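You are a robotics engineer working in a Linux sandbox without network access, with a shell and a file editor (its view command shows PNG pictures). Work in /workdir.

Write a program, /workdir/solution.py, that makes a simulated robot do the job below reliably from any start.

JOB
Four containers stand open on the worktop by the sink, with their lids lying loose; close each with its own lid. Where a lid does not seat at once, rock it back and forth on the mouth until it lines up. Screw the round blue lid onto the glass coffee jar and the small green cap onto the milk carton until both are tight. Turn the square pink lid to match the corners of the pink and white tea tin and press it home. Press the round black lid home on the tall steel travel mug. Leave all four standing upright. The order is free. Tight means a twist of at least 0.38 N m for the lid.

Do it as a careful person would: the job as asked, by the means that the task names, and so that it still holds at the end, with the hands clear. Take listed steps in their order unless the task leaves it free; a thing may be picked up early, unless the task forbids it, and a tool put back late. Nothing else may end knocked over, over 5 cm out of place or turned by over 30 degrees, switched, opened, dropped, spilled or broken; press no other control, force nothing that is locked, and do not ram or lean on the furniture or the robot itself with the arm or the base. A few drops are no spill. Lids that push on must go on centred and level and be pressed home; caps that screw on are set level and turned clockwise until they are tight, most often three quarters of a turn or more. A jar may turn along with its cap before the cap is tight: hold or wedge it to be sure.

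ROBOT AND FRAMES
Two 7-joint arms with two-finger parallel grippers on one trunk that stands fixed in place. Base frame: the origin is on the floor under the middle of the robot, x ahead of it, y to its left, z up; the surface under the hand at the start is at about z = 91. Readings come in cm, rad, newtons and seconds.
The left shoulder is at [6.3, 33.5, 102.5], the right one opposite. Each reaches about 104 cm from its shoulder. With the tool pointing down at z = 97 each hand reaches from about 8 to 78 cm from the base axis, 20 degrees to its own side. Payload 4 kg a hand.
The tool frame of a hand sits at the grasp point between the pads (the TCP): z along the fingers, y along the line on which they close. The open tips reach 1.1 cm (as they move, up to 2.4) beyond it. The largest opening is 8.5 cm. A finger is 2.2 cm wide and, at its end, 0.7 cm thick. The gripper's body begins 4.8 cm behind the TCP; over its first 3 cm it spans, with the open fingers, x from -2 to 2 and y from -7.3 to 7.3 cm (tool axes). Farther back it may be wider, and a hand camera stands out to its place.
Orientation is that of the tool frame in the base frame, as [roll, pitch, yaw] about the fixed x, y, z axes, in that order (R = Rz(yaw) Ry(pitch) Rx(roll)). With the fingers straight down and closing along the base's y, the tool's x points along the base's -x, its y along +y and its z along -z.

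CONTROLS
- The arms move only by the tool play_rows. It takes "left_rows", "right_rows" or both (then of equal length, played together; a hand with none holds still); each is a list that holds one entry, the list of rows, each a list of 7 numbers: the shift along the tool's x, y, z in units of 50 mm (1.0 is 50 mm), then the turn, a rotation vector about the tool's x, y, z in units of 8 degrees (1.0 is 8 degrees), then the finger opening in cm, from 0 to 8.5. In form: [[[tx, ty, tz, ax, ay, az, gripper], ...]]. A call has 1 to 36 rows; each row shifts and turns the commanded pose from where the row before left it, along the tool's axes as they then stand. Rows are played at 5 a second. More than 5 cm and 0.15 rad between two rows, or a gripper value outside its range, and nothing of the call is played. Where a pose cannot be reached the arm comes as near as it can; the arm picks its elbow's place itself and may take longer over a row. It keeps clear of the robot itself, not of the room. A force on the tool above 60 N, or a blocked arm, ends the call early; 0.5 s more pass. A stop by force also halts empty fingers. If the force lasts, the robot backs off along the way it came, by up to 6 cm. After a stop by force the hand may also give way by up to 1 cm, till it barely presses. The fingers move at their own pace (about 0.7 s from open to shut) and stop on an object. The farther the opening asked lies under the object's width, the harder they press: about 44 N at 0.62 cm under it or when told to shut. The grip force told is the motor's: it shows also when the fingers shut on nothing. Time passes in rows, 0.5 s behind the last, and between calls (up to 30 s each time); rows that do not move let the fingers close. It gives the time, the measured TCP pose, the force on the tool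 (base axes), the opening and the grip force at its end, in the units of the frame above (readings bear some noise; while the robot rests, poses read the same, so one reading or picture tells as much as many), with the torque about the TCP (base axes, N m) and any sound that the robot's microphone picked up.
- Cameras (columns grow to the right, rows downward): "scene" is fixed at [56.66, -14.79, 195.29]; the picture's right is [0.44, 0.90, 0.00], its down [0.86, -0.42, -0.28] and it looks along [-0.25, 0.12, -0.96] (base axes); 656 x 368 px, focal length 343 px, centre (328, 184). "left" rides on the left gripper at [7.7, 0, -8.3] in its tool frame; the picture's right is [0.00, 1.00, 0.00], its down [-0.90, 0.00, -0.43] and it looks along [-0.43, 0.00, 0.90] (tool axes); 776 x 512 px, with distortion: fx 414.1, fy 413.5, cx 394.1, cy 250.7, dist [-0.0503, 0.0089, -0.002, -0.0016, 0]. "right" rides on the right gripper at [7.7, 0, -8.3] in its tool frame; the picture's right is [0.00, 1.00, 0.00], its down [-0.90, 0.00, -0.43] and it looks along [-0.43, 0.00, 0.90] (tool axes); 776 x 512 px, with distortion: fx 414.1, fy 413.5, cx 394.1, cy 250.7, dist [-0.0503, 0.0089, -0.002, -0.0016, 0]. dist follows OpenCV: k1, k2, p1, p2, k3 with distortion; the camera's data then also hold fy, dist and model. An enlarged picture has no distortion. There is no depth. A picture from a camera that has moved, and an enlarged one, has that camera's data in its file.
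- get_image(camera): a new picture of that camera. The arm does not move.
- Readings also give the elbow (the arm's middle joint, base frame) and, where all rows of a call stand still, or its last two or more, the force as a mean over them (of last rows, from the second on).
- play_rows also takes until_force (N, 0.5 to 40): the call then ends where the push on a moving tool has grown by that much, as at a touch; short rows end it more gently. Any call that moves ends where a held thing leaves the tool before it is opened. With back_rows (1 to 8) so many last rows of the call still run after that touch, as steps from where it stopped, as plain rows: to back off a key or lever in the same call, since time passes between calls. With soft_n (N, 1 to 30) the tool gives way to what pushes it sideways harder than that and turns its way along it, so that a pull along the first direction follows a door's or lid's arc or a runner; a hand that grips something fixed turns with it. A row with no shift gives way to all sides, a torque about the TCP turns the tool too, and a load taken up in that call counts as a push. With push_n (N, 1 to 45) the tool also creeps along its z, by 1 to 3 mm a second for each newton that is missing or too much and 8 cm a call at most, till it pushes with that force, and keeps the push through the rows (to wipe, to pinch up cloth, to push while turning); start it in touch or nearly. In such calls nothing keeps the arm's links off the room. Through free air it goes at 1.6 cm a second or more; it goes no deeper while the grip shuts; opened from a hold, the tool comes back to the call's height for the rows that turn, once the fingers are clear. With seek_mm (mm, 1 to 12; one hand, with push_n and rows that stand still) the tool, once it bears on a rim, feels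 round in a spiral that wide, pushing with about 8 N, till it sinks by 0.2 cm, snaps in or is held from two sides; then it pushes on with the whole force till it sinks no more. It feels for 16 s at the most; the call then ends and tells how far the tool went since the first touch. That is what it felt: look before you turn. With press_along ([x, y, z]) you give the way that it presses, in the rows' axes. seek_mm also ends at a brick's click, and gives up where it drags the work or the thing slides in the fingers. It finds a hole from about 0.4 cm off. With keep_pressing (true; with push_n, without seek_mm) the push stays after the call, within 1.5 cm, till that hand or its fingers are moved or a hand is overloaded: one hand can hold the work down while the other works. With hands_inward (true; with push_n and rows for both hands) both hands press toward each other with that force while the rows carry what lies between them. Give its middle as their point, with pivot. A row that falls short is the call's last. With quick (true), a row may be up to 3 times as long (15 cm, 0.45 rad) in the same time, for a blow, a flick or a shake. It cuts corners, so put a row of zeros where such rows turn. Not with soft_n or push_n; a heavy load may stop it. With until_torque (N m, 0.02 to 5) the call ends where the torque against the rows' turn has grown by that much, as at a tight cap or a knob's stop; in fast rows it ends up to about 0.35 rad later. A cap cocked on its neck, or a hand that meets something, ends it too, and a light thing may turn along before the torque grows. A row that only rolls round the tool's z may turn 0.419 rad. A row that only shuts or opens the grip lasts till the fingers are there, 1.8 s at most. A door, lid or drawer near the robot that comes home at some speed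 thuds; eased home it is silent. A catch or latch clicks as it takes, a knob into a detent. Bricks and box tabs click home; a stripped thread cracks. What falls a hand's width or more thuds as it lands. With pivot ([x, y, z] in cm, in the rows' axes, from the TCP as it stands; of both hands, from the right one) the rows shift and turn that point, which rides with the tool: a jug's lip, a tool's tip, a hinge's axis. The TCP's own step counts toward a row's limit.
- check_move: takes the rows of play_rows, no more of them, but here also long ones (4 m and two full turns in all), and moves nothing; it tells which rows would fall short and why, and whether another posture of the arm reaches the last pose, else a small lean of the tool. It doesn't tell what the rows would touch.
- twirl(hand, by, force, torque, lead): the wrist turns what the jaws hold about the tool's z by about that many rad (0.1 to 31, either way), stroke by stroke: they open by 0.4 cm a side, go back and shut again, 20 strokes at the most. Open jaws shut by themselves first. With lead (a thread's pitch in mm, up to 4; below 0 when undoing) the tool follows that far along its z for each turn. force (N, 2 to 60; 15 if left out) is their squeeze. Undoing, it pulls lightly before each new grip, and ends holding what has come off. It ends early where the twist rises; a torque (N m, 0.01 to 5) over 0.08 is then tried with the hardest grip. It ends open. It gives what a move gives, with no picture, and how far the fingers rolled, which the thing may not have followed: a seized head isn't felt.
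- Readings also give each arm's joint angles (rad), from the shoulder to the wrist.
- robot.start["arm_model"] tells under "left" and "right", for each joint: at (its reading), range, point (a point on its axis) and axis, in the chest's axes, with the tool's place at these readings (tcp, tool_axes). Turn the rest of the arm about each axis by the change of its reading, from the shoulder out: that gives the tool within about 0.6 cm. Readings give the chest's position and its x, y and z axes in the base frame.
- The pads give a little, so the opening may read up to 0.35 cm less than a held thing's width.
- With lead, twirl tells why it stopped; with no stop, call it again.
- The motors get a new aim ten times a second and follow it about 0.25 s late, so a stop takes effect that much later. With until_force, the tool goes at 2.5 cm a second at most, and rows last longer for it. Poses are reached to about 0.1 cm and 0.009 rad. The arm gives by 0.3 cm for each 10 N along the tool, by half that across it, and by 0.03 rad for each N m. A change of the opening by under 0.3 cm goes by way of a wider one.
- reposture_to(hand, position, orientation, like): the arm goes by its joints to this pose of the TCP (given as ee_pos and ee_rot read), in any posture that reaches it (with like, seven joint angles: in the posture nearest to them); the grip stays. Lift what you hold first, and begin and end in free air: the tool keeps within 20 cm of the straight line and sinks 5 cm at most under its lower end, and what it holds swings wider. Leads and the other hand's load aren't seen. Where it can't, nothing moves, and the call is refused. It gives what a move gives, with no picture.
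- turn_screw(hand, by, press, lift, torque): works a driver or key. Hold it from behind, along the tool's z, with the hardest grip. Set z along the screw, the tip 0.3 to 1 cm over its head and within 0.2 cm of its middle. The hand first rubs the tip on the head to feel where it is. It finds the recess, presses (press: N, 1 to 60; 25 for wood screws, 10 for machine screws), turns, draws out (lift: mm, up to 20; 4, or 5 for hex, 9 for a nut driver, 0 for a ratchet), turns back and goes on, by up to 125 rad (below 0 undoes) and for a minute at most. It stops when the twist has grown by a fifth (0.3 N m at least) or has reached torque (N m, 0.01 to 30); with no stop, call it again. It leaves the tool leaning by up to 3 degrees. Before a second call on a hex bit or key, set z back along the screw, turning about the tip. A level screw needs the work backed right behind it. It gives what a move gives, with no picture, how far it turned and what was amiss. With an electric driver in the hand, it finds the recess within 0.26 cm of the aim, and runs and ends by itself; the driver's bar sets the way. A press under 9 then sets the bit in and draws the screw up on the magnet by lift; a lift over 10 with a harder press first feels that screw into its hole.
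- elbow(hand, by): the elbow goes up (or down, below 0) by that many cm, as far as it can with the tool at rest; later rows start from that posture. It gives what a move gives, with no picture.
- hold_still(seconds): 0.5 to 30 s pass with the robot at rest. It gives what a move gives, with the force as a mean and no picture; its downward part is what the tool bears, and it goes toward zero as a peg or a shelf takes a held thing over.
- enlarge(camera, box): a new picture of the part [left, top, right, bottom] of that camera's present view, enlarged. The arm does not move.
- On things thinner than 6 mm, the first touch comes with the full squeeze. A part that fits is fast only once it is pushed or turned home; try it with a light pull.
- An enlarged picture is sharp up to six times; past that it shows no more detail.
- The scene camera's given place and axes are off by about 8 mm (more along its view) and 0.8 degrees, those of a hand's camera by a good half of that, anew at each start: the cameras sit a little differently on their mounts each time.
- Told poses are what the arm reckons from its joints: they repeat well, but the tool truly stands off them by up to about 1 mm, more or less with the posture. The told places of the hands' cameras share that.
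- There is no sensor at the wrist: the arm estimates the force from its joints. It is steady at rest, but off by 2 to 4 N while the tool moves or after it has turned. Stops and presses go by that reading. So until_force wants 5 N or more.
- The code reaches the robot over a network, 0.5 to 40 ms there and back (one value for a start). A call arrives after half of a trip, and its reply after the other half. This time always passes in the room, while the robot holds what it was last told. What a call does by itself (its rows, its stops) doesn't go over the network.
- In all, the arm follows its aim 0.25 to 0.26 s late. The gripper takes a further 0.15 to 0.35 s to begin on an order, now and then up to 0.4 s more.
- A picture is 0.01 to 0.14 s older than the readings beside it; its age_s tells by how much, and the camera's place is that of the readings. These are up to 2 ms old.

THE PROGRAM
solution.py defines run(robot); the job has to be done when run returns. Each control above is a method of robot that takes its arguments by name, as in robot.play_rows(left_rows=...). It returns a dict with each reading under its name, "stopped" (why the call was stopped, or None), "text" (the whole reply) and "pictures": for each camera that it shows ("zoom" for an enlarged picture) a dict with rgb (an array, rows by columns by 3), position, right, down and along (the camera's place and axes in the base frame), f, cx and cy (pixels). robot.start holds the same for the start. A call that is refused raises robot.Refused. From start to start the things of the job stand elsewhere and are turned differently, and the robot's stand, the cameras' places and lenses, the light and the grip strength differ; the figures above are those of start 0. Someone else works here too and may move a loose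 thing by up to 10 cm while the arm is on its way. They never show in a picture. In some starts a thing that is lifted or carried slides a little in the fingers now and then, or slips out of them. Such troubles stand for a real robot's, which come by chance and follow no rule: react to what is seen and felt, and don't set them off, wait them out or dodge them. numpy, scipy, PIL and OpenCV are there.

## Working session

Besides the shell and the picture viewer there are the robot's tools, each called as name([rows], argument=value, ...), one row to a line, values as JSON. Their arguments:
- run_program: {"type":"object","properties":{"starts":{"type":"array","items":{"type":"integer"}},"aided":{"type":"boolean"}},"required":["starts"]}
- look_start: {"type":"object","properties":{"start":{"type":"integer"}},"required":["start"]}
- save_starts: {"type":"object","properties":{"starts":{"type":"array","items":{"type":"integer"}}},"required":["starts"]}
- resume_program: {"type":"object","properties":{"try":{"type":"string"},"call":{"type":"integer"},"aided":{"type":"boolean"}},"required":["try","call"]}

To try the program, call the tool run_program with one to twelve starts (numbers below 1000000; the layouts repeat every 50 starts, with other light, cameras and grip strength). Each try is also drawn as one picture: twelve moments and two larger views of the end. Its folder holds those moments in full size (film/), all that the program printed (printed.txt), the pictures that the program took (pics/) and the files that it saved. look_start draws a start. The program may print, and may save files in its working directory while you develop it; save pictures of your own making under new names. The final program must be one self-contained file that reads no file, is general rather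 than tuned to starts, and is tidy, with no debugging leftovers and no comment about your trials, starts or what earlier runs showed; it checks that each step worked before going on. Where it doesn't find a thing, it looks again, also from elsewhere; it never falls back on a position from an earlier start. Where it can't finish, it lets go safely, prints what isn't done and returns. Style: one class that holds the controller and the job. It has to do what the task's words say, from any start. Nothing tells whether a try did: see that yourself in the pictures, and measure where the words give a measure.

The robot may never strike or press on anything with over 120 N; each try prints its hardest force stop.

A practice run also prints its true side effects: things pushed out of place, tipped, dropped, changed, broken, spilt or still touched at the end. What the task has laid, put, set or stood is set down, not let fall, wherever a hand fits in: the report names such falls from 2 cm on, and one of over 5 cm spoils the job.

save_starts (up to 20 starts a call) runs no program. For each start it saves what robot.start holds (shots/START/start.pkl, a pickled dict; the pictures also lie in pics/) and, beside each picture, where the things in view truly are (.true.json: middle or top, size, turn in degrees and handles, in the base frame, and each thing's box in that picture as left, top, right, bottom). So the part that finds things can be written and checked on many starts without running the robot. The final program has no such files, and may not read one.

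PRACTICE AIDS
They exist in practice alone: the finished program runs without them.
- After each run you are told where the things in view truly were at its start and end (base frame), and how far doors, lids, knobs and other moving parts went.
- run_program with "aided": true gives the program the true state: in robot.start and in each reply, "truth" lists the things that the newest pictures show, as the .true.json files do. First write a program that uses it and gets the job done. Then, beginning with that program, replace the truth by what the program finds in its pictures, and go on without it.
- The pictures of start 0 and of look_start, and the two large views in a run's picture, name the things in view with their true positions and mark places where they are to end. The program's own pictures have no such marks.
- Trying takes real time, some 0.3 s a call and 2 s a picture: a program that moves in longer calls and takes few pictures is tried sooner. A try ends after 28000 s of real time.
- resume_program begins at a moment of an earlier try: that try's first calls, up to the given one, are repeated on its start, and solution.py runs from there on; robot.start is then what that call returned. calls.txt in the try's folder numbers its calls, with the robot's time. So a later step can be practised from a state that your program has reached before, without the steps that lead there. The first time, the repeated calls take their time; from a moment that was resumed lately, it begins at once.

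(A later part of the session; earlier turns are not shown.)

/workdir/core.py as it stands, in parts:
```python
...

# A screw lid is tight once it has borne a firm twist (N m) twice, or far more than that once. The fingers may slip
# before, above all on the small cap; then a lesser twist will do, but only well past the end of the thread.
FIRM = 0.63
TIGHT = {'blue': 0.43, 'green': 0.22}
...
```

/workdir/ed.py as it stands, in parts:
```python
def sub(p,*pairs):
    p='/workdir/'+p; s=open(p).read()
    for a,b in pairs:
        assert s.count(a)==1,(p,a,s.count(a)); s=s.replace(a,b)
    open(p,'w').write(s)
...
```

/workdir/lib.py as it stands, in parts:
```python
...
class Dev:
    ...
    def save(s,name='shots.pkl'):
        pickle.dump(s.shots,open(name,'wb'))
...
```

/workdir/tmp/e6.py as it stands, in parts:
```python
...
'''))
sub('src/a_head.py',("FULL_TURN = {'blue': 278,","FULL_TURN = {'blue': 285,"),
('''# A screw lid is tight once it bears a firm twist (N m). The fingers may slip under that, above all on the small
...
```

```bash
cd /workdir && python - <<'E'
from ed import *
sub('src/a_head.py',('''# A screw lid is tight once it has borne a firm twist (N m) twice, or far more than that once. The fingers may slip
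# before, above all on the small cap; then a lesser twist will do, but only well past the end of the thread.
''','''# A screw lid is tight once it has borne a firm twist (N m) twice running. The fingers may slip before that, above
# all on the small cap; then a lesser twist will do, but only well past the end of the thread.
'''))
E
./build.sh; python -c "
import ast
print('same code:', ast.dump(ast.parse(open('core.py').read()))==ast.dump(ast.parse(open('tmp/v041.py').read())))"; cat src/c_see.py
```

```text
1683 core.py
same code: True


# ---------------------------------------------------------------- pictures

def worktop_colour(pictures):
    """The colour of the pale surfaces that fill most of these pictures."""
    pixels = np.concatenate([picture['rgb'][:320:4, ::4].reshape(-1, 3) for picture in pictures]).astype(np.float32)
    low, high = np.percentile(pixels.sum(1), [35, 80])
    return np.maximum(np.median(pixels[(pixels.sum(1) >= low) & (pixels.sum(1) <= high)], axis=0), 10)


def view_of(picture, position, axes, white):
    """A picture without distortion, scaled so that the worktop is about 1, with its camera's frame."""
    lens = np.array([[picture['f'], 0, picture['cx']], [0, picture.get('fy', picture['f']), picture['cy']], [0, 0, 1]])
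    rgb = cv2.undistort(np.asarray(picture['rgb'], np.float32), lens, np.asarray(picture.get('dist', np.zeros(5))))
    rgb /= white
    rgb /= max(np.percentile(rgb[::4, ::4, 1], 70), 0.2)
    clear = np.pad(np.ones(np.subtract(rgb.shape[:2], 6), np.float32), 3)
    return SimpleNamespace(rgb=rgb, lens=lens, position=position, axes=axes, clear=clear)


def reframed(view, origin, axes):
    """A view as seen from a frame in which its present frame has this origin and these axes."""
    return SimpleNamespace(rgb=view.rgb, lens=view.lens, position=origin + axes @ view.position,
                           axes=axes @ view.axes, clear=view.clear)


def project(view, points):
    local = (points - view.position) @ view.axes @ view.lens.T
    return local[..., :2] / np.maximum(local[..., 2:], 1e-3)


def cover(view, points):
    """Mark the part of a view that lies behind the hull of these points as not seen."""
    if ((points - view.position) @ view.axes[:, 2]).min() > 1:
        cv2.fillConvexPoly(view.clear, cv2.convexHull(project(view, points).astype(np.int32)), 0)


def finger_blocks(opening):
    """Corners of the blocks that hold the fingers and their links, in the tool's axes."""
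    half, tip = opening / 2, tip_reach(opening)
    blocks = [choices([-1.2, 1.2], [half - 0.1, half + 0.9], [tip + 0.1, tip - 4]),
              choices([-1.0, 1.0], [half, half + 1.5], [tip - 0.5, tip - 4]),
              choices([-2.1, 2.1], [max(half - 1.5, 0), half + 3.3], [tip - 4, tip - 8])]
    return [block.T * [1, side, 1] for block in blocks for side in (1, -1)]


def tint(rgb, name):
    """How far a colour stands out from the worktop's in the named way; linear, so that edges stay in place."""
    return rgb @ np.array(TINTS[name], np.float32)


def coloured(rgb, name):
    """From 0 to 1, how surely each pixel has the named colour."""
    red, green, blue = np.moveaxis(rgb / (rgb.max(-1, keepdims=True) + 0.05), -1, 0)
    excess = {'black': lambda: 0.4 * (0.75 - rgb.max(-1)) - 0.5 * np.maximum(green - red - 0.1, 0),
              'blue': lambda: np.minimum(blue - red - 0.15, blue - green),
              'green': lambda: green - np.maximum(red, blue) - 0.1,
              'pink': lambda: np.minimum(red - green - 0.08, blue - green + 0.08),
              'brown': lambda: np.minimum(red - blue - 0.03, 0.8 - rgb.max(-1)),
              'yellow': lambda: np.minimum(red, green) - blue - 0.35,
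              'lime': lambda: np.minimum(green - blue - 0.08, 0.25 - 2 * abs(green - red - 0.12))}[name]()
    return np.clip(excess / 0.1, 0, 1)


def overhead(view, height, origin, shape):
    """A view as it maps onto a level grid at this height (rows along x), and where it is clear."""
    grid = np.c_[[0, CELL, 0], [CELL, 0, 0], np.r_[origin, height] - view.position]
    blur = 0.35 * CELL * view.lens[0, 0] / max(view.position[2] - height, 15)
    warp = dict(M=view.lens @ view.axes.T @ grid, dsize=shape[::-1], flags=cv2.INTER_LINEAR | cv2.WARP_INVERSE_MAP)
    rows, columns = np.indices(shape, np.float32)
    ahead = warp['M'][2, 0] * columns + warp['M'][2, 1] * rows + warp['M'][2, 2] > 5
    away = np.stack([grid[0, 2] + CELL * rows, grid[1, 2] + CELL * columns], -1)
    steep = np.linalg.norm(away, axis=-1) < -2.2 * grid[2, 2]
    clear = cv2.erode(cv2.warpPerspective(view.clear, **warp), np.ones((3, 3))) * (ahead & steep)
    return cv2.warpPerspective(cv2.GaussianBlur(view.rgb, (0, 0), blur), **warp), clear, away


def find(views, name, foot_z, low, high, taken=()):
    """Search between two corners for a thing by its outlines and colour: its likeliest place and a score up to 1.

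    Spots near the places `taken` by other things are left out.
    """
    origin, look = np.subtract(low, 6), LOOKS[name]
    shape = tuple(int(cells) for cells in (np.subtract(high, low) + 12) / CELL + 1)
    yaws = np.arange(0, PERIOD.get(name, 1), 6)
    scores = np.zeros((len(yaws), *shape))
    for colour, half_x, half_y, corner, far_z, near_z in look.outlines:
        field, seen = np.zeros((*shape, 2), np.float32), np.zeros(shape, np.float32)
        for view, (side, height) in itertools.product(views, [(1, far_z), (-1, near_z)]):
            rgb, clear, away = overhead(view, foot_z + height, origin, shape)
            image = cv2.GaussianBlur(tint(rgb, colour), (0, 0), 0.7)
            outward = -np.stack(np.gradient(image), -1)
            outward /= np.sqrt((outward ** 2).sum(-1, keepdims=True) + 0.03 ** 2)
            if colour == 'line':
                across, along = outward[..., 0], outward[..., 1]
                field += np.stack([across ** 2 - along ** 2, 2 * across * along], -1) * clear[..., None] / 2
            else:
                field += outward * (clear * (side * (outward * away).sum(-1) > 0))[..., None]
            seen += clear / 2
        points, normals = (pair @ [1, 1j] for pair in outline(half_x, half_y, corner, 160))
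        for score, turn in zip(scores, np.exp(1j * np.radians(yaws))):
            cells = np.round(points * turn / CELL) + 24 + 24j
            facing = (normals * turn) ** (2 if colour == 'line' else 1)
            kernels = np.zeros((49, 49, 3), np.float32)
            np.add.at(kernels, (cells.real.astype(int), cells.imag.astype(int)),
                      np.c_[facing.real, facing.imag, np.ones(160)] / 160)
            match = sum(cv2.filter2D(field[..., k], -1, kernels[..., k]) for k in (0, 1))
            score += match / np.maximum(cv2.filter2D(seen, -1, kernels[..., 2]), min(0.7 * len(views), 1.2))
    colour, radius, height = look.patch
    maps = [overhead(view, foot_z + height, origin, shape) for view in views]
    size = (2 * int(radius / CELL) + 1,) * 2
    share = (cv2.blur(sum(coloured(rgb, colour) * clear for rgb, clear, _ in maps), size)
             / (cv2.blur(sum(clear for _, clear, _ in maps), size) + 0.01))
    scores *= np.clip(share / 0.35, 0, 1) / len(look.outlines)
    spots = np.moveaxis(np.indices(shape), 0, -1) * CELL + origin
    scores *= ((spots >= low) & (spots <= high)).all(-1)
    for place, distance in taken:
        scores *= np.linalg.norm(spots - place[:2], axis=-1) > distance
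    best = np.unravel_index(scores.argmax(), scores.shape)
    return np.r_[spots[best[1:]], foot_z, yaws[best[0]]], scores[best]


def spots_of(places, name):
    """For each of these other things, its place and how near the named thing can come to it."""
    return [(place, BULK[other][1] + BULK[name][1] - 1) for other, place in places.items()]


def find_corner(views):
    """The x of the worktop's back edge and the y of its left edge."""
    origin, shape = np.array([20.0, -30.0]), (340, 340)
    steps, seen = np.zeros((2, *shape)), np.zeros(shape)
    for view in views:
        rgb, clear, _ = overhead(view, TABLE_Z, origin, shape)
        slope = np.array(np.gradient(cv2.GaussianBlur(tint(rgb, 'black'), (0, 0), 0.7)))
        along = np.array([cv2.blur(slope[0], (25, 1)), cv2.blur(slope[1], (1, 25))])
        steps += np.minimum([abs(along[0]) / 0.02, along[1] / 0.05], 1) * clear
        seen += clear
    back = steps[0].sum(1) / (seen.sum(1) + 100)
    left = steps[1].sum(0) / (seen.sum(0) + 100)
    return origin + CELL * np.array([180 + back[180:].argmax(), 160 + left[160:].argmax()])


def sample(image, pixels):
    return map_coordinates(image, [pixels[..., 1], pixels[..., 0]], order=1, mode='nearest')


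def leftward(view, points, tangents):
    """Unit steps in the picture to the left of these edges."""
    along = project(view, points + 0.01 * tangents) - project(view, points)
    return along[:, ::-1] * [1, -1] / (np.linalg.norm(along, axis=1, keepdims=True) + 1e-9)


def edge_scores(view, field, points, tangents, shifts):
    """For each shift, the share of these edges that it lays on steps of `field` that rise to their left."""
    left, pixels = 2 * leftward(view, points, tangents), project(view, points + shifts[:, None])
    soft = cv2.GaussianBlur(field, (0, 0), 1.5)
    steps = np.tanh((sample(soft, pixels + left) - sample(soft, pixels - left)) / 0.25)
    return (steps * sample(view.clear, pixels)).mean(1)


def fit_edges(view, field, edges, position, axes, give, reaches):
    """Move a rigid model until its edges lie on those of the picture.

    `edges(position, axes)` gives points and tangents in the model's frame; `field` is higher on the
    left of a tangent. `give` is how far each of the six freedoms is likely to be off.
    Gives the new position and axes, and the share of the edges that was found.
    """
    def frame(change):
        return position + change[:3], Rotation.from_rotvec(change[3:], degrees=True).as_matrix() @ axes

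    def pixels(change, points):
        origin, turn = frame(change)
        return project(view, origin + points @ turn.T)

    change = np.zeros(6)
    for reach in reaches:
        origin, turn = frame(change)
        points, tangents = edges(origin, turn)
        start, left = pixels(change, points), leftward(view, origin + points @ turn.T, tangents @ turn.T)
        along = left[:, ::-1] * [-1, 1]
        steps = np.arange(-reach - 3, reach + 3.01, 0.125)
        lines = start[:, None] + left[:, None] * steps[:, None]
        profiles = np.mean([sample(field, lines + aside * along[:, None]) for aside in (-1.5, 0, 1.5)], 0)
        slopes = 8 * gaussian_filter1d(profiles, 8, order=1, axis=1)
        peaks = (slopes >= np.roll(slopes, 1, 1)) & (slopes >= np.roll(slopes, -1, 1)) & (abs(steps) <= reach)
        merit = peaks * slopes * np.exp(-0.7 * (steps / reach) ** 2)
        found = start + left * steps[merit.argmax(1), None]
        seen = sample(view.clear, found) > 0.99
        weight = np.clip(merit.max(1) / 0.03 - 0.2, 0, 1) * seen

        def misses(change):
            return ((pixels(change, points) - found) * left).sum(1)

        def residuals(change):
            miss = misses(change)
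            return np.r_[weight * miss / np.sqrt(1 + (miss / (0.3 * reach)) ** 2), change / give]

        change = least_squares(residuals, change, x_scale=give, max_nfev=25).x
    return *frame(change), np.sum((weight > 0.2) & (abs(misses(change)) < 1.3)) / max(seen.sum(), 0.6 * len(seen))


def ring(half_x, half_y, corner, height, count=80):
    """Points round a level rounded rectangle, and their counterclockwise tangents."""
    points, normals = outline(half_x, half_y, corner, count)
    return np.c_[points, np.full(count, height)], np.c_[-normals[:, 1], normals[:, 0], np.zeros(count)]


def hull_points(name, place):
    """Points round the foot and the top of a thing at a place."""
    *size, height = BULK[name]
    return place[:3] + np.vstack([ring(*size, level)[0] for level in (0, height)]) @ level_axes(place[3]).T


def silhouette(view, lid, position, axes):
    """Points and tangents, in a lid's own frame, along the outline that it shows in a view."""
    points = np.vstack([ring(edge[0], *edge, 96)[0] for edge in PROFILES[lid]])
    pixels = project(view, position + points @ axes.T).astype(np.float32)
    hull = cv2.convexHull(pixels, clockwise=True, returnPoints=False)[:, 0]
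    hull = np.r_[hull, hull[0]]
    along = np.r_[0, np.cumsum(np.linalg.norm(np.diff(pixels[hull], axis=0), axis=1))]
    part, index = np.modf(np.interp((np.arange(140) + 0.5) * along[-1] / 140, along, np.arange(len(hull))))
    tangents = np.diff(points[hull], axis=0)[index.astype(int)]
    return points[hull[index.astype(int)]] + part[:, None] * tangents, tangents


def rim_edges(container):
    """Points and tangents round a container's mouth, in its own frame."""
    rings = [(ring(*edge), sign) for *edge, sign in RIMS[container][1]]
    return np.vstack([edge[0] for edge, _ in rings]), np.vstack([edge[1] * sign for edge, sign in rings])


def fit_place(view, name, place, free_height=False, held=False):
    """Measure a lid or a mouth that is within 1 cm of a place: its exact place, and the share of its edges found.

    The pads keep a held lid square and in place along y. The held cap looks black in the hand's shadow.
    """
    def edges(position, axes):
        return rim_edges(name) if name in RIMS else silhouette(view, name, position, axes)

    colour = RIMS[name][0] if name in RIMS else 'black' if held and name == 'green' else name
    field, fits = tint(view.rgb, colour), []
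    steps, rises = np.arange(-1, 1.01, 0.04 if held else 0.08), np.arange(-1.2, 0.7, 0.1 if held else 0.3)
    shifts = choices(steps, [0] if held else steps, rises if free_height else [0]).T
    give = np.array([1, 1, 1 if free_height else 0.001, 0.01, 0.01, 10 if name in PERIOD else 0.01])
    for yaw in place[3] + np.array([0, -7, 7] if name in PERIOD and not held else [0]):
        axes = level_axes(yaw)
        points, tangents = edges(place[:3], axes)
        shift = shifts[edge_scores(view, field, place[:3] + points @ axes.T, tangents @ axes.T, shifts).argmax()]
        position, axes, share = fit_edges(view, field, edges, place[:3] + shift, axes, give, (4, 3, 2))
        fits.append((np.r_[position, np.degrees(np.arctan2(axes[1, 0], axes[0, 0]))], share))
    return max(fits, key=lambda fit: fit[1])


def share_in_view(view, name, place):
    """How much of the edge round a thing's top a view takes in."""
    return sample(view.clear, project(view, place[:3] + ring(*BULK[name])[0])).mean()


def mean_fit(views, name, place):
    """How well a thing fits at a place, over the views that take in most of it."""
    return np.mean([fit_place(view, name, place)[1] for view in views if share_in_view(view, name, place) > 0.6] or 0)


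def find_on_edge(views, lid, near):
    """The middle of a lid that stands on its edge near a place, and the yaw of its axis; None if it lies flat."""
    def match(middle, axes, shifts):
        foot, scores = middle - height / 2 * axes[:, 2], np.zeros(len(shifts))
        for view, field in zip(views, fields):
            points, tangents = silhouette(view, lid, foot, axes)
            scores += edge_scores(view, field, foot + points[::2] @ axes.T, tangents[::2] @ axes.T, shifts)
        return scores.max(), middle + shifts[scores.argmax()]

    half, _, _, height = BULK[lid]
    views = [view for view in views if sample(view.clear, project(view, near[None, :3]))[0]]
    fields = [tint(view.rgb, lid) for view in views]
    shifts = choices(*[np.arange(-half - 0.5, half + 0.5, 0.16)] * 2, [0]).T
    flat = match(near[:3] + [0, 0, height / 2], level_axes(near[3]), shifts / 4)[0]
    (score, middle), yaw = max(((match(np.r_[near[:2], TABLE_Z + half], level_axes(yaw)[:, [1, 2, 0]], shifts), yaw)
                                for yaw in range(0, 360, 7)), key=lambda hit: hit[0][0])
    return np.r_[middle, yaw] if score > flat else None


def capped(views, mouth):
    """Whether the carton's white spout is covered by the green cap."""
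    pixels = [project(view, mouth[:3] + ring(1, 1, 1, 0)[0]) for view in views]
    return sum((sample(view.clear, at) * (sample(coloured(view.rgb, 'green'), at) - 0.5)).sum()
               for view, at in zip(views, pixels)) > 0


def upside_down(view, lid, place):
    """Whether a lid lies on its back.

    Then its inner wall shows as a dark ring, or as one of deeper colour in the glossy pink lid. The black lid
    has its dark ring on top instead.
    """
    rim, light = ring(*BULK[lid])[0] @ level_axes(place[3]).T, view.rgb.max(-1)
    field = view.rgb.min(-1) / (light + 0.01) if lid == 'pink' else light
    rings = [sample(field, project(view, place[:3] + rim * [part, part, 1])) for part in np.linspace(0.1, 0.85, 16)]
    if lid == 'pink':
        return np.percentile(rings[14:], 25) < 0.85 * np.percentile(rings[:13], 25)
    shades = np.median(rings, axis=1)
    return (shades[10:14].min() < 0.76 * np.median(shades[:10])) != (lid == 'black')


def pad_edges(opening):
    """Points and tangents on the edges of both finger pads, dark on the left as the hand's camera sees them."""
    inner, tip = opening / 2, tip_reach(opening)
    lines = [((-1.1, inner, tip - 0.5), (-1.1, inner, tip - 3.5), 14), ((0.7, inner, tip), (-0.7, inner, tip), 8),
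             ((0.9, inner + 0.6, tip - 0.07), (0.9, inner + 0.15, tip - 0.07), 4),
             ((1.1, inner + 0.156, tip - 3.5), (1.1, inner + 0.156, tip - 0.5), 8),
             ((1.1, inner + 0.673, tip - 1.4), (1.1, inner + 0.673, tip - 3.5), 8),
             ((1.1, inner + 0.6, tip - 3.75), (1.1, inner + 0.25, tip - 3.75), 3)]
    points = np.vstack([np.linspace(*line) for line in lines])
    tangents = np.vstack([np.tile(np.subtract(end, start), (count, 1)) for start, end, count in lines])
    return np.vstack([points, points * [1, -1, 1]]), np.vstack([tangents, tangents * [-1, 1, -1]])


def fit_mount(pictures, opening):
    """The true place and axes of a hand's camera in the tool frame, from how it sees the open fingers."""
    told, axes = np.array([7.7, 0, -8.3]), np.array([[0, -0.9028, -0.43], [1, 0, 0], [0, -0.43, 0.9028]])
    views = [view_of(picture, np.zeros(3), axes, worktop_colour(pictures)) for picture in pictures]
    field = np.mean([tint(view.rgb, 'black') for view in views], 0)
    points, tangents = pad_edges(opening)
    points = points - told
    shifts = choices(*[np.arange(-1.7, 1.71, 0.1)] * 3).T
    shift = shifts[edge_scores(views[0], -0.2 * np.log(0.1 - field), points, tangents, shifts).argmax()]
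    shift, turn, share = fit_edges(views[0], field, lambda *_: (points, tangents), shift, np.eye(3),
                                   np.full(6, 5.0), (5, 3, 2, 2))
    return told - turn.T @ shift, turn.T @ axes, share
```

```bash
cd /workdir && cp core.py solution.py && cp core.py tmp/v048.py
```

```text
(no output)
```

run_program(starts=[1001,1003,1006,1010,1015,1016,1018,1024,1027,1030,1034,1035])

```text
start 1001: the program ran to its end; ended at 753 s after 407 calls; force stops 0; side effects: none; picture: runs/048_start1001/film.png
truly, at the start (base frame, cm): coffee jar middle [58.2, -14.0, 99.1], turned -150.0 degrees; tea tin middle [66.6, -29.8, 96.6], turned -22.0 degrees; long life milk carton middle [55.0, -1.7, 101.1], turned -78.0 degrees; travel mug middle [75.1, 22.8, 98.6], turned -33.0 degrees; lid middle [38.0, 5.0, 91.5], turned 90.0 degrees; lid middle [40.0, -23.0, 91.9], turned 90.0 degrees; lid middle [38.0, -9.0, 92.3], turned 90.0 degrees; lid middle [38.0, 21.0, 92.5], turned 90.0 degrees
truly, at the end (base frame, cm): coffee jar middle [58.3, -14.0, 99.1], turned -157.0 degrees; tea tin middle [66.7, -29.8, 96.6], turned -22.0 degrees; long life milk carton middle [54.9, -1.6, 101.1], turned -79.0 degrees; travel mug middle [75.1, 22.8, 98.6], turned -33.0 degrees
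truly, parts that move: washing-up liquid pump slides from 0 (shut) to 13 (open) mm: -0 at the start, -0 to -0 on the way, -0 at the end; tap spout turns from 0 (shut) to 60 (open) degrees: 0 at the start, 0 to 0 on the way, 0 at the end; top left service counter drawer slides from 0 (shut) to 475 (open) mm: 0 at the start, 0 to 0 on the way, 0 at the end; second left service counter drawer slides from 0 (shut) to 475 (open) mm: 0 at the start, 0 to 0 on the way, 0 at the end
The pink lid is pressed home, with a snap.
Trouble with the black lid: it slipped out of the fingers.
The black lid is pressed home, with a snap.
The blue lid is tight: it bore 0.99 N m after strokes of 284 degrees.
The green cap is tight: it bore 0.42 N m after strokes of 356 degrees.

start 1003: the program ran to its end; ended at 877 s after 512 calls; force stops 0; side effects: none; picture: runs/048_start1003/film.png
truly, at the start (base frame, cm): coffee jar middle [58.0, -12.5, 99.1], turned 43.0 degrees; tea tin middle [66.1, -24.7, 96.6], turned -25.0 degrees; long life milk carton middle [69.3, 8.8, 101.1], turned -120.0 degrees; travel mug middle [51.5, 23.3, 98.6], turned 39.0 degrees; lid middle [38.0, -9.0, 92.3], turned 90.0 degrees; lid middle [38.0, 21.0, 92.5], turned 90.0 degrees; lid middle [40.0, -23.0, 91.9], turned 90.0 degrees; lid middle [38.0, 5.0, 91.5], turned 90.0 degrees
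truly, at the end (base frame, cm): coffee jar middle [58.1, -12.7, 99.1], turned 36.0 degrees; tea tin middle [66.2, -24.7, 96.6], turned -25.0 degrees; long life milk carton middle [68.9, 8.6, 101.1], turned -120.0 degrees; travel mug middle [51.5, 23.3, 98.6], turned 39.0 degrees; lid middle [51.5, 23.3, 107.0], turned 155.0 degrees
truly, parts that move: tap spout turns from 0 (shut) to 60 (open) degrees: 0 at the start, 0 to 0 on the way, 0 at the end; washing-up liquid pump slides from 0 (shut) to 13 (open) mm: -0 at the start, -0 to -0 on the way, -0 at the end; top left service counter drawer slides from 0 (shut) to 475 (open) mm: 0 at the start, 0 to 0 on the way, 0 at the end; second left service counter drawer slides from 0 (shut) to 475 (open) mm: 0 at the start, 0 to 0 on the way, 0 at the end
The pink lid is pressed home, with a snap.
The black lid is pressed home, with a snap.
The blue lid is tight: it bore 0.81 N m after strokes of 284 degrees.
The green cap is tight: it bore 0.58 N m after strokes of 362 degrees.

start 1006: the program ran to its end; ended at 762 s after 419 calls; force stops 0; side effects: none; picture: runs/048_start1006/film.png
truly, at the start (base frame, cm): coffee jar middle [62.3, -22.3, 99.1], turned -135.0 degrees; tea tin middle [62.1, -34.3, 96.6], turned 112.0 degrees; long life milk carton middle [47.1, 1.3, 101.1], turned 150.0 degrees; travel mug middle [61.3, 8.6, 98.6], turned -151.0 degrees; lid middle [33.0, -14.0, 92.3], turned 90.0 degrees; lid middle [33.0, 16.0, 92.5], turned 90.0 degrees; lid middle [35.0, -28.0, 91.9], turned 90.0 degrees; lid middle [33.0, 0.0, 91.5], turned 90.0 degrees; washing-up liquid pump middle [71.7, -32.5, 109.4], slid to -0.0 (shut 0.0, open 1.3)
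truly, at the end (base frame, cm): coffee jar middle [62.3, -22.3, 99.1], turned -139.0 degrees; tea tin middle [62.3, -34.4, 96.6], turned 111.0 degrees; long life milk carton middle [46.4, 1.9, 101.1], turned 149.0 degrees; travel mug middle [61.3, 8.6, 98.6], turned -151.0 degrees; lid middle [62.3, -34.4, 101.7], turned 21.0 degrees
truly, parts that move: washing-up liquid pump slides from 0 (shut) to 13 (open) mm: -0 at the start, -0 to -0 on the way, -0 at the end; tap spout turns from 0 (shut) to 60 (open) degrees: 0 at the start, 0 to 0 on the way, 0 at the end; tap lever turns from 0 (shut) to 40 (open) degrees: -0 at the start, -0 to -0 on the way, -0 at the end
The pink lid is pressed home, with a snap.
The black lid is pressed home, with a snap.
The blue lid is tight: it bore 1.10 N m after strokes of 279 degrees.
The green cap is tight: it bore 0.89 N m after strokes of 258 degrees.

start 1010: the program ran to its end; ended at 744 s after 418 calls; force stops 0; side effects: none; picture: runs/048_start1010/film.png
truly, at the start (base frame, cm): coffee jar middle [72.1, -0.3, 99.1], turned -155.0 degrees; tea tin middle [66.2, -34.6, 96.6], turned -63.0 degrees; long life milk carton middle [66.5, -16.3, 101.1], turned -5.0 degrees; travel mug middle [53.8, 1.0, 98.6], turned 80.0 degrees; lid middle [38.0, -14.0, 92.3], turned 90.0 degrees; lid middle [40.0, -28.0, 91.9], turned 90.0 degrees; lid middle [38.0, 0.0, 91.5], turned 90.0 degrees
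truly, at the end (base frame, cm): coffee jar middle [71.7, 0.0, 99.1], turned -161.0 degrees; tea tin middle [66.3, -34.6, 96.6], turned -63.0 degrees; long life milk carton middle [66.4, -16.3, 101.1], turned -7.0 degrees; travel mug middle [53.8, 1.0, 98.6], turned 80.0 degrees
truly, parts that move: washing-up liquid pump slides from 0 (shut) to 13 (open) mm: -0 at the start, -0 to -0 on the way, -0 at the end; top left service counter drawer slides from 0 (shut) to 475 (open) mm: 0 at the start, 0 to 0 on the way, 0 at the end; second left service counter drawer slides from 0 (shut) to 475 (open) mm: 0 at the start, 0 to 0 on the way, 0 at the end
The pink lid is pressed home, with a snap.
The black lid is pressed home, with a snap.
The blue lid is tight: it bore 1.42 N m after strokes of 279 degrees.
The green cap is tight: it bore 0.98 N m after strokes of 291 degrees.

start 1015: the program ran to its end; ended at 672 s after 375 calls; force stops 0; side effects: none; picture: runs/048_start1015/film.png
truly, at the start (base frame, cm): coffee jar middle [65.3, -1.2, 99.1], turned 67.0 degrees; tea tin middle [58.9, -24.4, 96.6], turned 85.0 degrees; long life milk carton middle [47.7, 1.1, 101.1], turned 23.0 degrees; travel mug middle [53.8, 12.8, 98.6], turned 84.0 degrees; lid middle [33.0, -9.0, 92.3], turned 90.0 degrees; lid middle [33.0, 21.0, 92.5], turned 90.0 degrees; lid middle [35.0, -23.0, 91.9], turned 90.0 degrees; lid middle [33.0, 5.0, 91.5], turned 90.0 degrees; washing-up liquid pump middle [71.7, -26.0, 109.4], slid to -0.0 (shut 0.0, open 1.3); lid middle [77.0, -6.0, 112.0], turned 90.0 degrees
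truly, at the end (base frame, cm): coffee jar middle [65.3, -1.1, 99.1], turned 64.0 degrees; tea tin middle [59.0, -24.4, 96.6], turned 85.0 degrees; long life milk carton middle [47.7, 1.2, 101.1], turned 21.0 degrees; travel mug middle [53.8, 12.8, 98.6], turned 84.0 degrees; tap spout middle [70.0, -61.1, 118.2], turned to 0.0 degrees (shut 0.0, open 60.0)
truly, parts that move: washing-up liquid pump slides from 0 (shut) to 13 (open) mm: -0 at the start, -0 to -0 on the way, -0 at the end; tap spout turns from 0 (shut) to 60 (open) degrees: 0 at the start, 0 to 0 on the way, 0 at the end
The pink lid is pressed home, with a snap.
The black lid is pressed home, with a snap.
The blue lid is tight: it bore 1.38 N m after strokes of 281 degrees.
The green cap is tight: it bore 0.72 N m after strokes of 286 degrees.

start 1016: the program ran to its end; ended at 810 s after 466 calls; force stops 0; side effects: none; picture: runs/048_start1016/film.png
truly, at the start (base frame, cm): coffee jar middle [61.2, -11.8, 99.1], turned 156.0 degrees; tea tin middle [62.6, -28.0, 96.6], turned -134.0 degrees; long life milk carton middle [56.3, 2.8, 101.1], turned -169.0 degrees; travel mug middle [63.9, 18.1, 98.6], turned 59.0 degrees; lid middle [35.0, -23.0, 91.9], turned 90.0 degrees; lid middle [33.0, -9.0, 92.3], turned 90.0 degrees; lid middle [33.0, 5.0, 91.5], turned 90.0 degrees; lid middle [33.0, 21.0, 92.5], turned 90.0 degrees; washing-up liquid pump middle [71.7, -25.3, 109.4], slid to -0.0 (shut 0.0, open 1.3); lid middle [77.0, -5.3, 112.0], turned 90.0 degrees
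truly, at the end (base frame, cm): coffee jar middle [61.2, -11.9, 99.1], turned 152.0 degrees; tea tin middle [62.6, -27.9, 96.6], turned -134.0 degrees; long life milk carton middle [56.0, 2.3, 101.1], turned -170.0 degrees; travel mug middle [63.9, 18.1, 98.6], turned 59.0 degrees; tap spout middle [70.0, -61.0, 118.2], turned to 0.0 degrees (shut 0.0, open 60.0)
truly, parts that move: washing-up liquid pump slides from 0 (shut) to 13 (open) mm: -0 at the start, -0 to -0 on the way, -0 at the end; tap spout turns from 0 (shut) to 60 (open) degrees: 0 at the start, 0 to 0 on the way, 0 at the end; top left service counter drawer slides from 0 (shut) to 475 (open) mm: 0 at the start, 0 to 0 on the way, 0 at the end; second left service counter drawer slides from 0 (shut) to 475 (open) mm: 0 at the start, 0 to 0 on the way, 0 at the end; tap lever turns from 0 (shut) to 40 (open) degrees: -0 at the start, -0 to -0 on the way, -0 at the end
The pink lid is pressed home, with a snap.
The black lid is pressed home, with a snap.
The blue lid is tight: it bore 1.23 N m after strokes of 280 degrees.
The green cap is tight: it bore 0.96 N m after strokes of 252 degrees.

start 1018: the program ran to its end; ended at 827 s after 448 calls; force stops 0; side effects: none; picture: runs/048_start1018/film.png
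truly, at the start (base frame, cm): coffee jar middle [58.3, 6.8, 99.1], turned -46.0 degrees; tea tin middle [53.6, -26.0, 96.6], turned 7.0 degrees; long life milk carton middle [62.1, -11.3, 101.1], turned 100.0 degrees; travel mug middle [67.0, 20.3, 98.6], turned 111.0 degrees; lid middle [35.0, -23.0, 91.9], turned 90.0 degrees; lid middle [33.0, -9.0, 92.3], turned 90.0 degrees; lid middle [33.0, 5.0, 91.5], turned 90.0 degrees; lid middle [33.0, 21.0, 92.5], turned 90.0 degrees; washing-up liquid pump middle [71.7, -26.1, 109.4], slid to -0.0 (shut 0.0, open 1.3)
truly, at the end (base frame, cm): coffee jar middle [58.6, 6.9, 99.1], turned -57.0 degrees; tea tin middle [53.6, -26.0, 96.6], turned 7.0 degrees; long life milk carton middle [62.0, -11.6, 101.1], turned 98.0 degrees; travel mug middle [67.0, 20.3, 98.6], turned 111.0 degrees; lid middle [53.6, -26.0, 101.7], turned 7.0 degrees; tap spout middle [70.0, -61.1, 118.2], turned to 0.0 degrees (shut 0.0, open 60.0)
truly, parts that move: washing-up liquid pump slides from 0 (shut) to 13 (open) mm: -0 at the start, -0 to -0 on the way, -0 at the end; tap spout turns from 0 (shut) to 60 (open) degrees: 0 at the start, 0 to 0 on the way, 0 at the end; top left service counter drawer slides from 0 (shut) to 475 (open) mm: 0 at the start, 0 to 0 on the way, 0 at the end; second left service counter drawer slides from 0 (shut) to 475 (open) mm: 0 at the start, 0 to 0 on the way, 0 at the end
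The pink lid is pressed home, with a snap.
The black lid is pressed home, with a snap.
The blue lid is tight: it bore 1.20 N m after strokes of 289 degrees.
The green cap is tight: it bore 0.56 N m after strokes of 359 degrees.

start 1024: the program ran to its end; ended at 863 s after 469 calls; force stops 0; side effects: none; picture: runs/048_start1024/film.png
truly, at the start (base frame, cm): coffee jar middle [66.0, 5.7, 99.1], turned -5.0 degrees; tea tin middle [53.9, -22.2, 96.6], turned -87.0 degrees; long life milk carton middle [49.0, -8.4, 101.1], turned -20.0 degrees; travel mug middle [78.5, 17.6, 98.6], turned -63.0 degrees; lid middle [38.0, 21.0, 92.5], turned 90.0 degrees; lid middle [38.0, 5.0, 91.5], turned 90.0 degrees; lid middle [38.0, -9.0, 92.3], turned 90.0 degrees; lid middle [40.0, -23.0, 91.9], turned 90.0 degrees
truly, at the end (base frame, cm): coffee jar middle [66.1, 5.6, 99.1], turned -11.0 degrees; tea tin middle [54.0, -22.2, 96.6], turned -87.0 degrees; long life milk carton middle [48.7, -8.3, 101.1], turned -20.0 degrees; travel mug middle [78.5, 17.6, 98.6], turned -63.0 degrees; lid middle [54.0, -22.2, 101.7], turned 2.0 degrees
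truly, parts that move: washing-up liquid pump slides from 0 (shut) to 13 (open) mm: -0 at the start, -0 to -0 on the way, -0 at the end; top left service counter drawer slides from 0 (shut) to 475 (open) mm: 0 at the start, 0 to 0 on the way, 0 at the end; second left service counter drawer slides from 0 (shut) to 475 (open) mm: 0 at the start, 0 to 0 on the way, 0 at the end
The pink lid is pressed home, with a snap.
The black lid is pressed home, with a snap.
The blue lid is tight: it bore 0.72 N m after strokes of 288 degrees.
The green cap is tight: it bore 0.29 N m after strokes of 404 degrees.

start 1027: the program ran to its end; ended at 702 s after 374 calls; force stops 0; side effects: none; picture: runs/048_start1027/film.png
truly, at the start (base frame, cm): coffee jar middle [43.4, -17.6, 99.1], turned 45.0 degrees; tea tin middle [60.3, -19.8, 96.6], turned -56.0 degrees; long life milk carton middle [42.0, -4.9, 101.1], turned -175.0 degrees; travel mug middle [37.5, 15.1, 98.6], turned -94.0 degrees; lid middle [28.0, -14.0, 92.3], turned 90.0 degrees; lid middle [30.0, -28.0, 91.9], turned 90.0 degrees; lid middle [28.0, 16.0, 92.5], turned 90.0 degrees; lid middle [28.0, 0.0, 91.5], turned 90.0 degrees; washing-up liquid pump middle [66.7, -34.5, 109.4], slid to -0.0 (shut 0.0, open 1.3); lid middle [72.0, -14.5, 112.0], turned 90.0 degrees
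truly, at the end (base frame, cm): coffee jar middle [43.2, -17.7, 99.1], turned 42.0 degrees; tea tin middle [60.5, -19.8, 96.6], turned -56.0 degrees; long life milk carton middle [41.9, -4.8, 101.1], turned -177.0 degrees; travel mug middle [37.5, 15.1, 98.6], turned -94.0 degrees; lid middle [43.2, -17.7, 106.3], turned 168.0 degrees; lid middle [37.5, 15.1, 107.0], turned -127.0 degrees; tap spout middle [65.0, -66.0, 118.2], turned to 0.0 degrees (shut 0.0, open 60.0); washing-up liquid pump middle [66.7, -34.5, 109.4], slid to -0.0 (shut 0.0, open 1.3)
truly, parts that move: washing-up liquid pump slides from 0 (shut) to 13 (open) mm: -0 at the start, -0 to -0 on the way, -0 at the end; tap spout turns from 0 (shut) to 60 (open) degrees: 0 at the start, 0 to 0 on the way, 0 at the end; top left service counter drawer slides from 0 (shut) to 475 (open) mm: 0 at the start, 0 to 0 on the way, 0 at the end; second left service counter drawer slides from 0 (shut) to 475 (open) mm: 0 at the start, 0 to 0 on the way, 0 at the end
The pink lid is pressed home, with a snap.
The black lid is pressed home, with a snap.
The blue lid is tight: it bore 0.86 N m after strokes of 280 degrees.
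The green cap is tight: it bore 0.45 N m after strokes of 360 degrees.

start 1030: the program ran to its end; ended at 760 s after 408 calls; force stops 0; side effects: none; picture: runs/048_start1030/film.png
truly, at the start (base frame, cm): coffee jar middle [53.1, 17.7, 99.1], turned -43.0 degrees; tea tin middle [40.7, -18.4, 96.6], turned -138.0 degrees; long life milk carton middle [35.1, 11.7, 101.1], turned 74.0 degrees; travel mug middle [44.3, 29.9, 98.6], turned 108.0 degrees; washing-up liquid pump middle [62.9, -15.0, 109.4], slid to -0.0 (shut 0.0, open 1.3); lid middle [28.0, 26.0, 92.5], turned 90.0 degrees; lid middle [28.0, -4.0, 92.3], turned 90.0 degrees; lid middle [30.0, -18.0, 91.9], turned 90.0 degrees; lid middle [28.0, 10.0, 91.5], turned 90.0 degrees; lid middle [68.2, 5.0, 112.0], turned 90.0 degrees; washing-up liquid middle [64.0, -15.0, 98.6], turned 90.0 degrees; water bottle middle [68.2, 5.0, 101.6], turned 90.0 degrees; sponge middle [68.2, -6.0, 92.6]
truly, at the end (base frame, cm): coffee jar middle [53.0, 17.6, 99.1], turned -48.0 degrees; tea tin middle [40.7, -18.4, 96.6], turned -138.0 degrees; long life milk carton middle [35.1, 11.7, 101.1], turned 72.0 degrees; travel mug middle [44.3, 29.9, 98.6], turned 108.0 degrees; lid middle [44.3, 29.9, 107.0], turned -125.0 degrees; tap spout middle [65.0, -56.0, 118.2], turned to 0.0 degrees (shut 0.0, open 60.0); lid middle [40.7, -18.4, 101.7], turned 132.0 degrees; lid middle [35.1, 11.7, 111.1], turned -150.0 degrees; lid middle [53.0, 17.6, 106.3], turned -155.0 degrees
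truly, parts that move: washing-up liquid pump slides from 0 (shut) to 13 (open) mm: -0 at the start, -0 to -0 on the way, -0 at the end; tap spout turns from 0 (shut) to 60 (open) degrees: 0 at the start, 0 to 0 on the way, 0 at the end; top left service counter drawer slides from 0 (shut) to 475 (open) mm: 0 at the start, 0 to 0 on the way, 0 at the end; second left service counter drawer slides from 0 (shut) to 475 (open) mm: 0 at the start, 0 to 0 on the way, 0 at the end
The pink lid is pressed home, with a snap.
The black lid is pressed home, with a snap.
The blue lid is tight: it bore 1.10 N m after strokes of 281 degrees.
The green cap is tight: it bore 0.52 N m after strokes of 359 degrees.

start 1034: the program ran to its end; ended at 782 s after 436 calls; force stops 0; side effects: none; picture: runs/048_start1034/film.png
truly, at the start (base frame, cm): coffee jar middle [63.5, 3.9, 99.1], turned -30.0 degrees; tea tin middle [53.5, -25.8, 96.6], turned -14.0 degrees; long life milk carton middle [39.5, -2.0, 101.1], turned -83.0 degrees; travel mug middle [58.5, 21.8, 98.6], turned 153.0 degrees; lid middle [33.0, -14.0, 92.3], turned 90.0 degrees; lid middle [33.0, 16.0, 92.5], turned 90.0 degrees; lid middle [35.0, -28.0, 91.9], turned 90.0 degrees; lid middle [33.0, 0.0, 91.5], turned 90.0 degrees; washing-up liquid pump middle [71.7, -29.0, 109.4], slid to -0.0 (shut 0.0, open 1.3)
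truly, at the end (base frame, cm): coffee jar middle [63.5, 3.8, 99.1], turned -38.0 degrees; tea tin middle [53.6, -25.8, 96.6], turned -15.0 degrees; long life milk carton middle [39.5, -2.2, 101.1], turned -91.0 degrees; travel mug middle [58.5, 21.8, 98.6], turned 153.0 degrees; lid middle [53.6, -25.8, 101.7], turned -15.0 degrees; lid middle [58.5, 21.8, 107.2], turned -12.0 degrees
truly, parts that move: washing-up liquid pump slides from 0 (shut) to 13 (open) mm: -0 at the start, -0 to -0 on the way, -0 at the end; tap spout turns from 0 (shut) to 60 (open) degrees: 0 at the start, 0 to 0 on the way, 0 at the end; top left service counter drawer slides from 0 (shut) to 475 (open) mm: 0 at the start, 0 to 0 on the way, 0 at the end; second left service counter drawer slides from 0 (shut) to 475 (open) mm: 0 at the start, 0 to 0 on the way, 0 at the end
The pink lid is pressed home, with a snap.
Trouble with the black lid: it slipped out of the fingers.
The black lid is pressed home, with a snap.
The blue lid is tight: it bore 1.63 N m after strokes of 282 degrees.
The green cap is tight: it bore 0.90 N m after strokes of 290 degrees.

start 1035: the program ran to its end; ended at 800 s after 471 calls; force stops 0; side effects: none; picture: runs/048_start1035/film.png
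truly, at the start (base frame, cm): coffee jar middle [54.5, -14.0, 99.1], turned 10.0 degrees; tea tin middle [41.5, -29.1, 96.6], turned 23.0 degrees; long life milk carton middle [61.2, 4.4, 101.1], turned -133.0 degrees; travel mug middle [59.3, 18.1, 98.6], turned 118.0 degrees; lid middle [30.0, -23.0, 91.9], turned 90.0 degrees; lid middle [28.0, -9.0, 92.3], turned 90.0 degrees; lid middle [28.0, 21.0, 92.5], turned 90.0 degrees; lid middle [28.0, 5.0, 91.5], turned 90.0 degrees; washing-up liquid pump middle [66.7, -25.5, 109.4], slid to -0.0 (shut 0.0, open 1.3); lid middle [72.0, -5.5, 112.0], turned 90.0 degrees; washing-up liquid middle [67.8, -25.5, 98.6], turned 90.0 degrees
truly, at the end (base frame, cm): coffee jar middle [54.5, -14.1, 99.1], turned 8.0 degrees; tea tin middle [41.5, -29.1, 96.6], turned 23.0 degrees; long life milk carton middle [61.4, 4.1, 101.1], turned -135.0 degrees; travel mug middle [59.3, 18.1, 98.6], turned 118.0 degrees; lid middle [41.5, -29.1, 101.7], turned -67.0 degrees; tap spout middle [65.0, -61.1, 118.2], turned to 0.0 degrees (shut 0.0, open 60.0)
truly, parts that move: washing-up liquid pump slides from 0 (shut) to 13 (open) mm: -0 at the start, -0 to -0 on the way, -0 at the end; tap spout turns from 0 (shut) to 60 (open) degrees: 0 at the start, 0 to 0 on the way, 0 at the end; top left service counter drawer slides from 0 (shut) to 475 (open) mm: 0 at the start, 0 to 0 on the way, 0 at the end; second left service counter drawer slides from 0 (shut) to 475 (open) mm: 0 at the start, 0 to 0 on the way, 0 at the end
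The pink lid is pressed home, with a snap.
The black lid is pressed home, with a snap.
The blue lid is tight: it bore 1.09 N m after strokes of 279 degrees.
The green cap is tight: it bore 0.74 N m after strokes of 259 degrees.
```

```bash
cd /workdir && tail -1 runs/048_start1024/calls.txt; python - <<'E'
from PIL import Image, ImageDraw
import glob
D=sorted(glob.glob('/workdir/runs/048_*'))
M=Image.new('RGB',(656*3,368*4))
for i,d in enumerate(D):
    im=Image.open(sorted(glob.glob(d+'/film/*.png'))[-1]).convert('RGB').resize((656,368),Image.LANCZOS)
    ImageDraw.Draw(im).text((5,5),d.split('_')[-1],fill=(255,0,0)); M.paste(im,(i%3*656,i//3*368))
M.save('/workdir/tmp/ends048.png')
M=Image.new('RGB',(1280,1200))
for i,k in enumerate((1001,1034)): M.paste(Image.open(f'/workdir/runs/048_start{k}/film.png').crop((0,0,1280,600)),(0,600*i))
M.save('/workdir/tmp/slips048.png')
E
grep -h "blue lid is tight" runs/04[148]_*/printed.txt | awk '{print $8}' | sort -n | tr '\n' ' '; echo; grep -h "green cap is tight" runs/04[148]_*/printed.txt | awk '{print $8}' | sort -n | tr '\n' ' '; echo; grep -H "Trouble\|Not done\|While" runs/04[148]_*/printed.txt
```

```text
469 863.4 s reposture_to
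0.60 0.61 0.70 0.72 0.73 0.79 0.81 0.82 0.83 0.84 0.86 0.93 0.99 1.02 1.06 1.09 1.10 1.10 1.15 1.20 1.23 1.35 1.35 1.38 1.42 1.63 
0.26 0.29 0.31 0.33 0.39 0.39 0.42 0.45 0.46 0.52 0.53 0.56 0.58 0.62 0.67 0.72 0.74 0.75 0.84 0.89 0.90 0.90 0.96 0.97 0.98 0.98 
runs/041_start44/printed.txt:Trouble with the black lid: it slipped out of the fingers.
runs/044_start48/printed.txt:Trouble with the black lid: it slipped out of the fingers.
runs/044_start48/printed.txt:Trouble with the black lid: it slipped out of the fingers.
runs/048_start1001/printed.txt:Trouble with the black lid: it slipped out of the fingers.
runs/048_start1034/printed.txt:Trouble with the black lid: it slipped out of the fingers.
```

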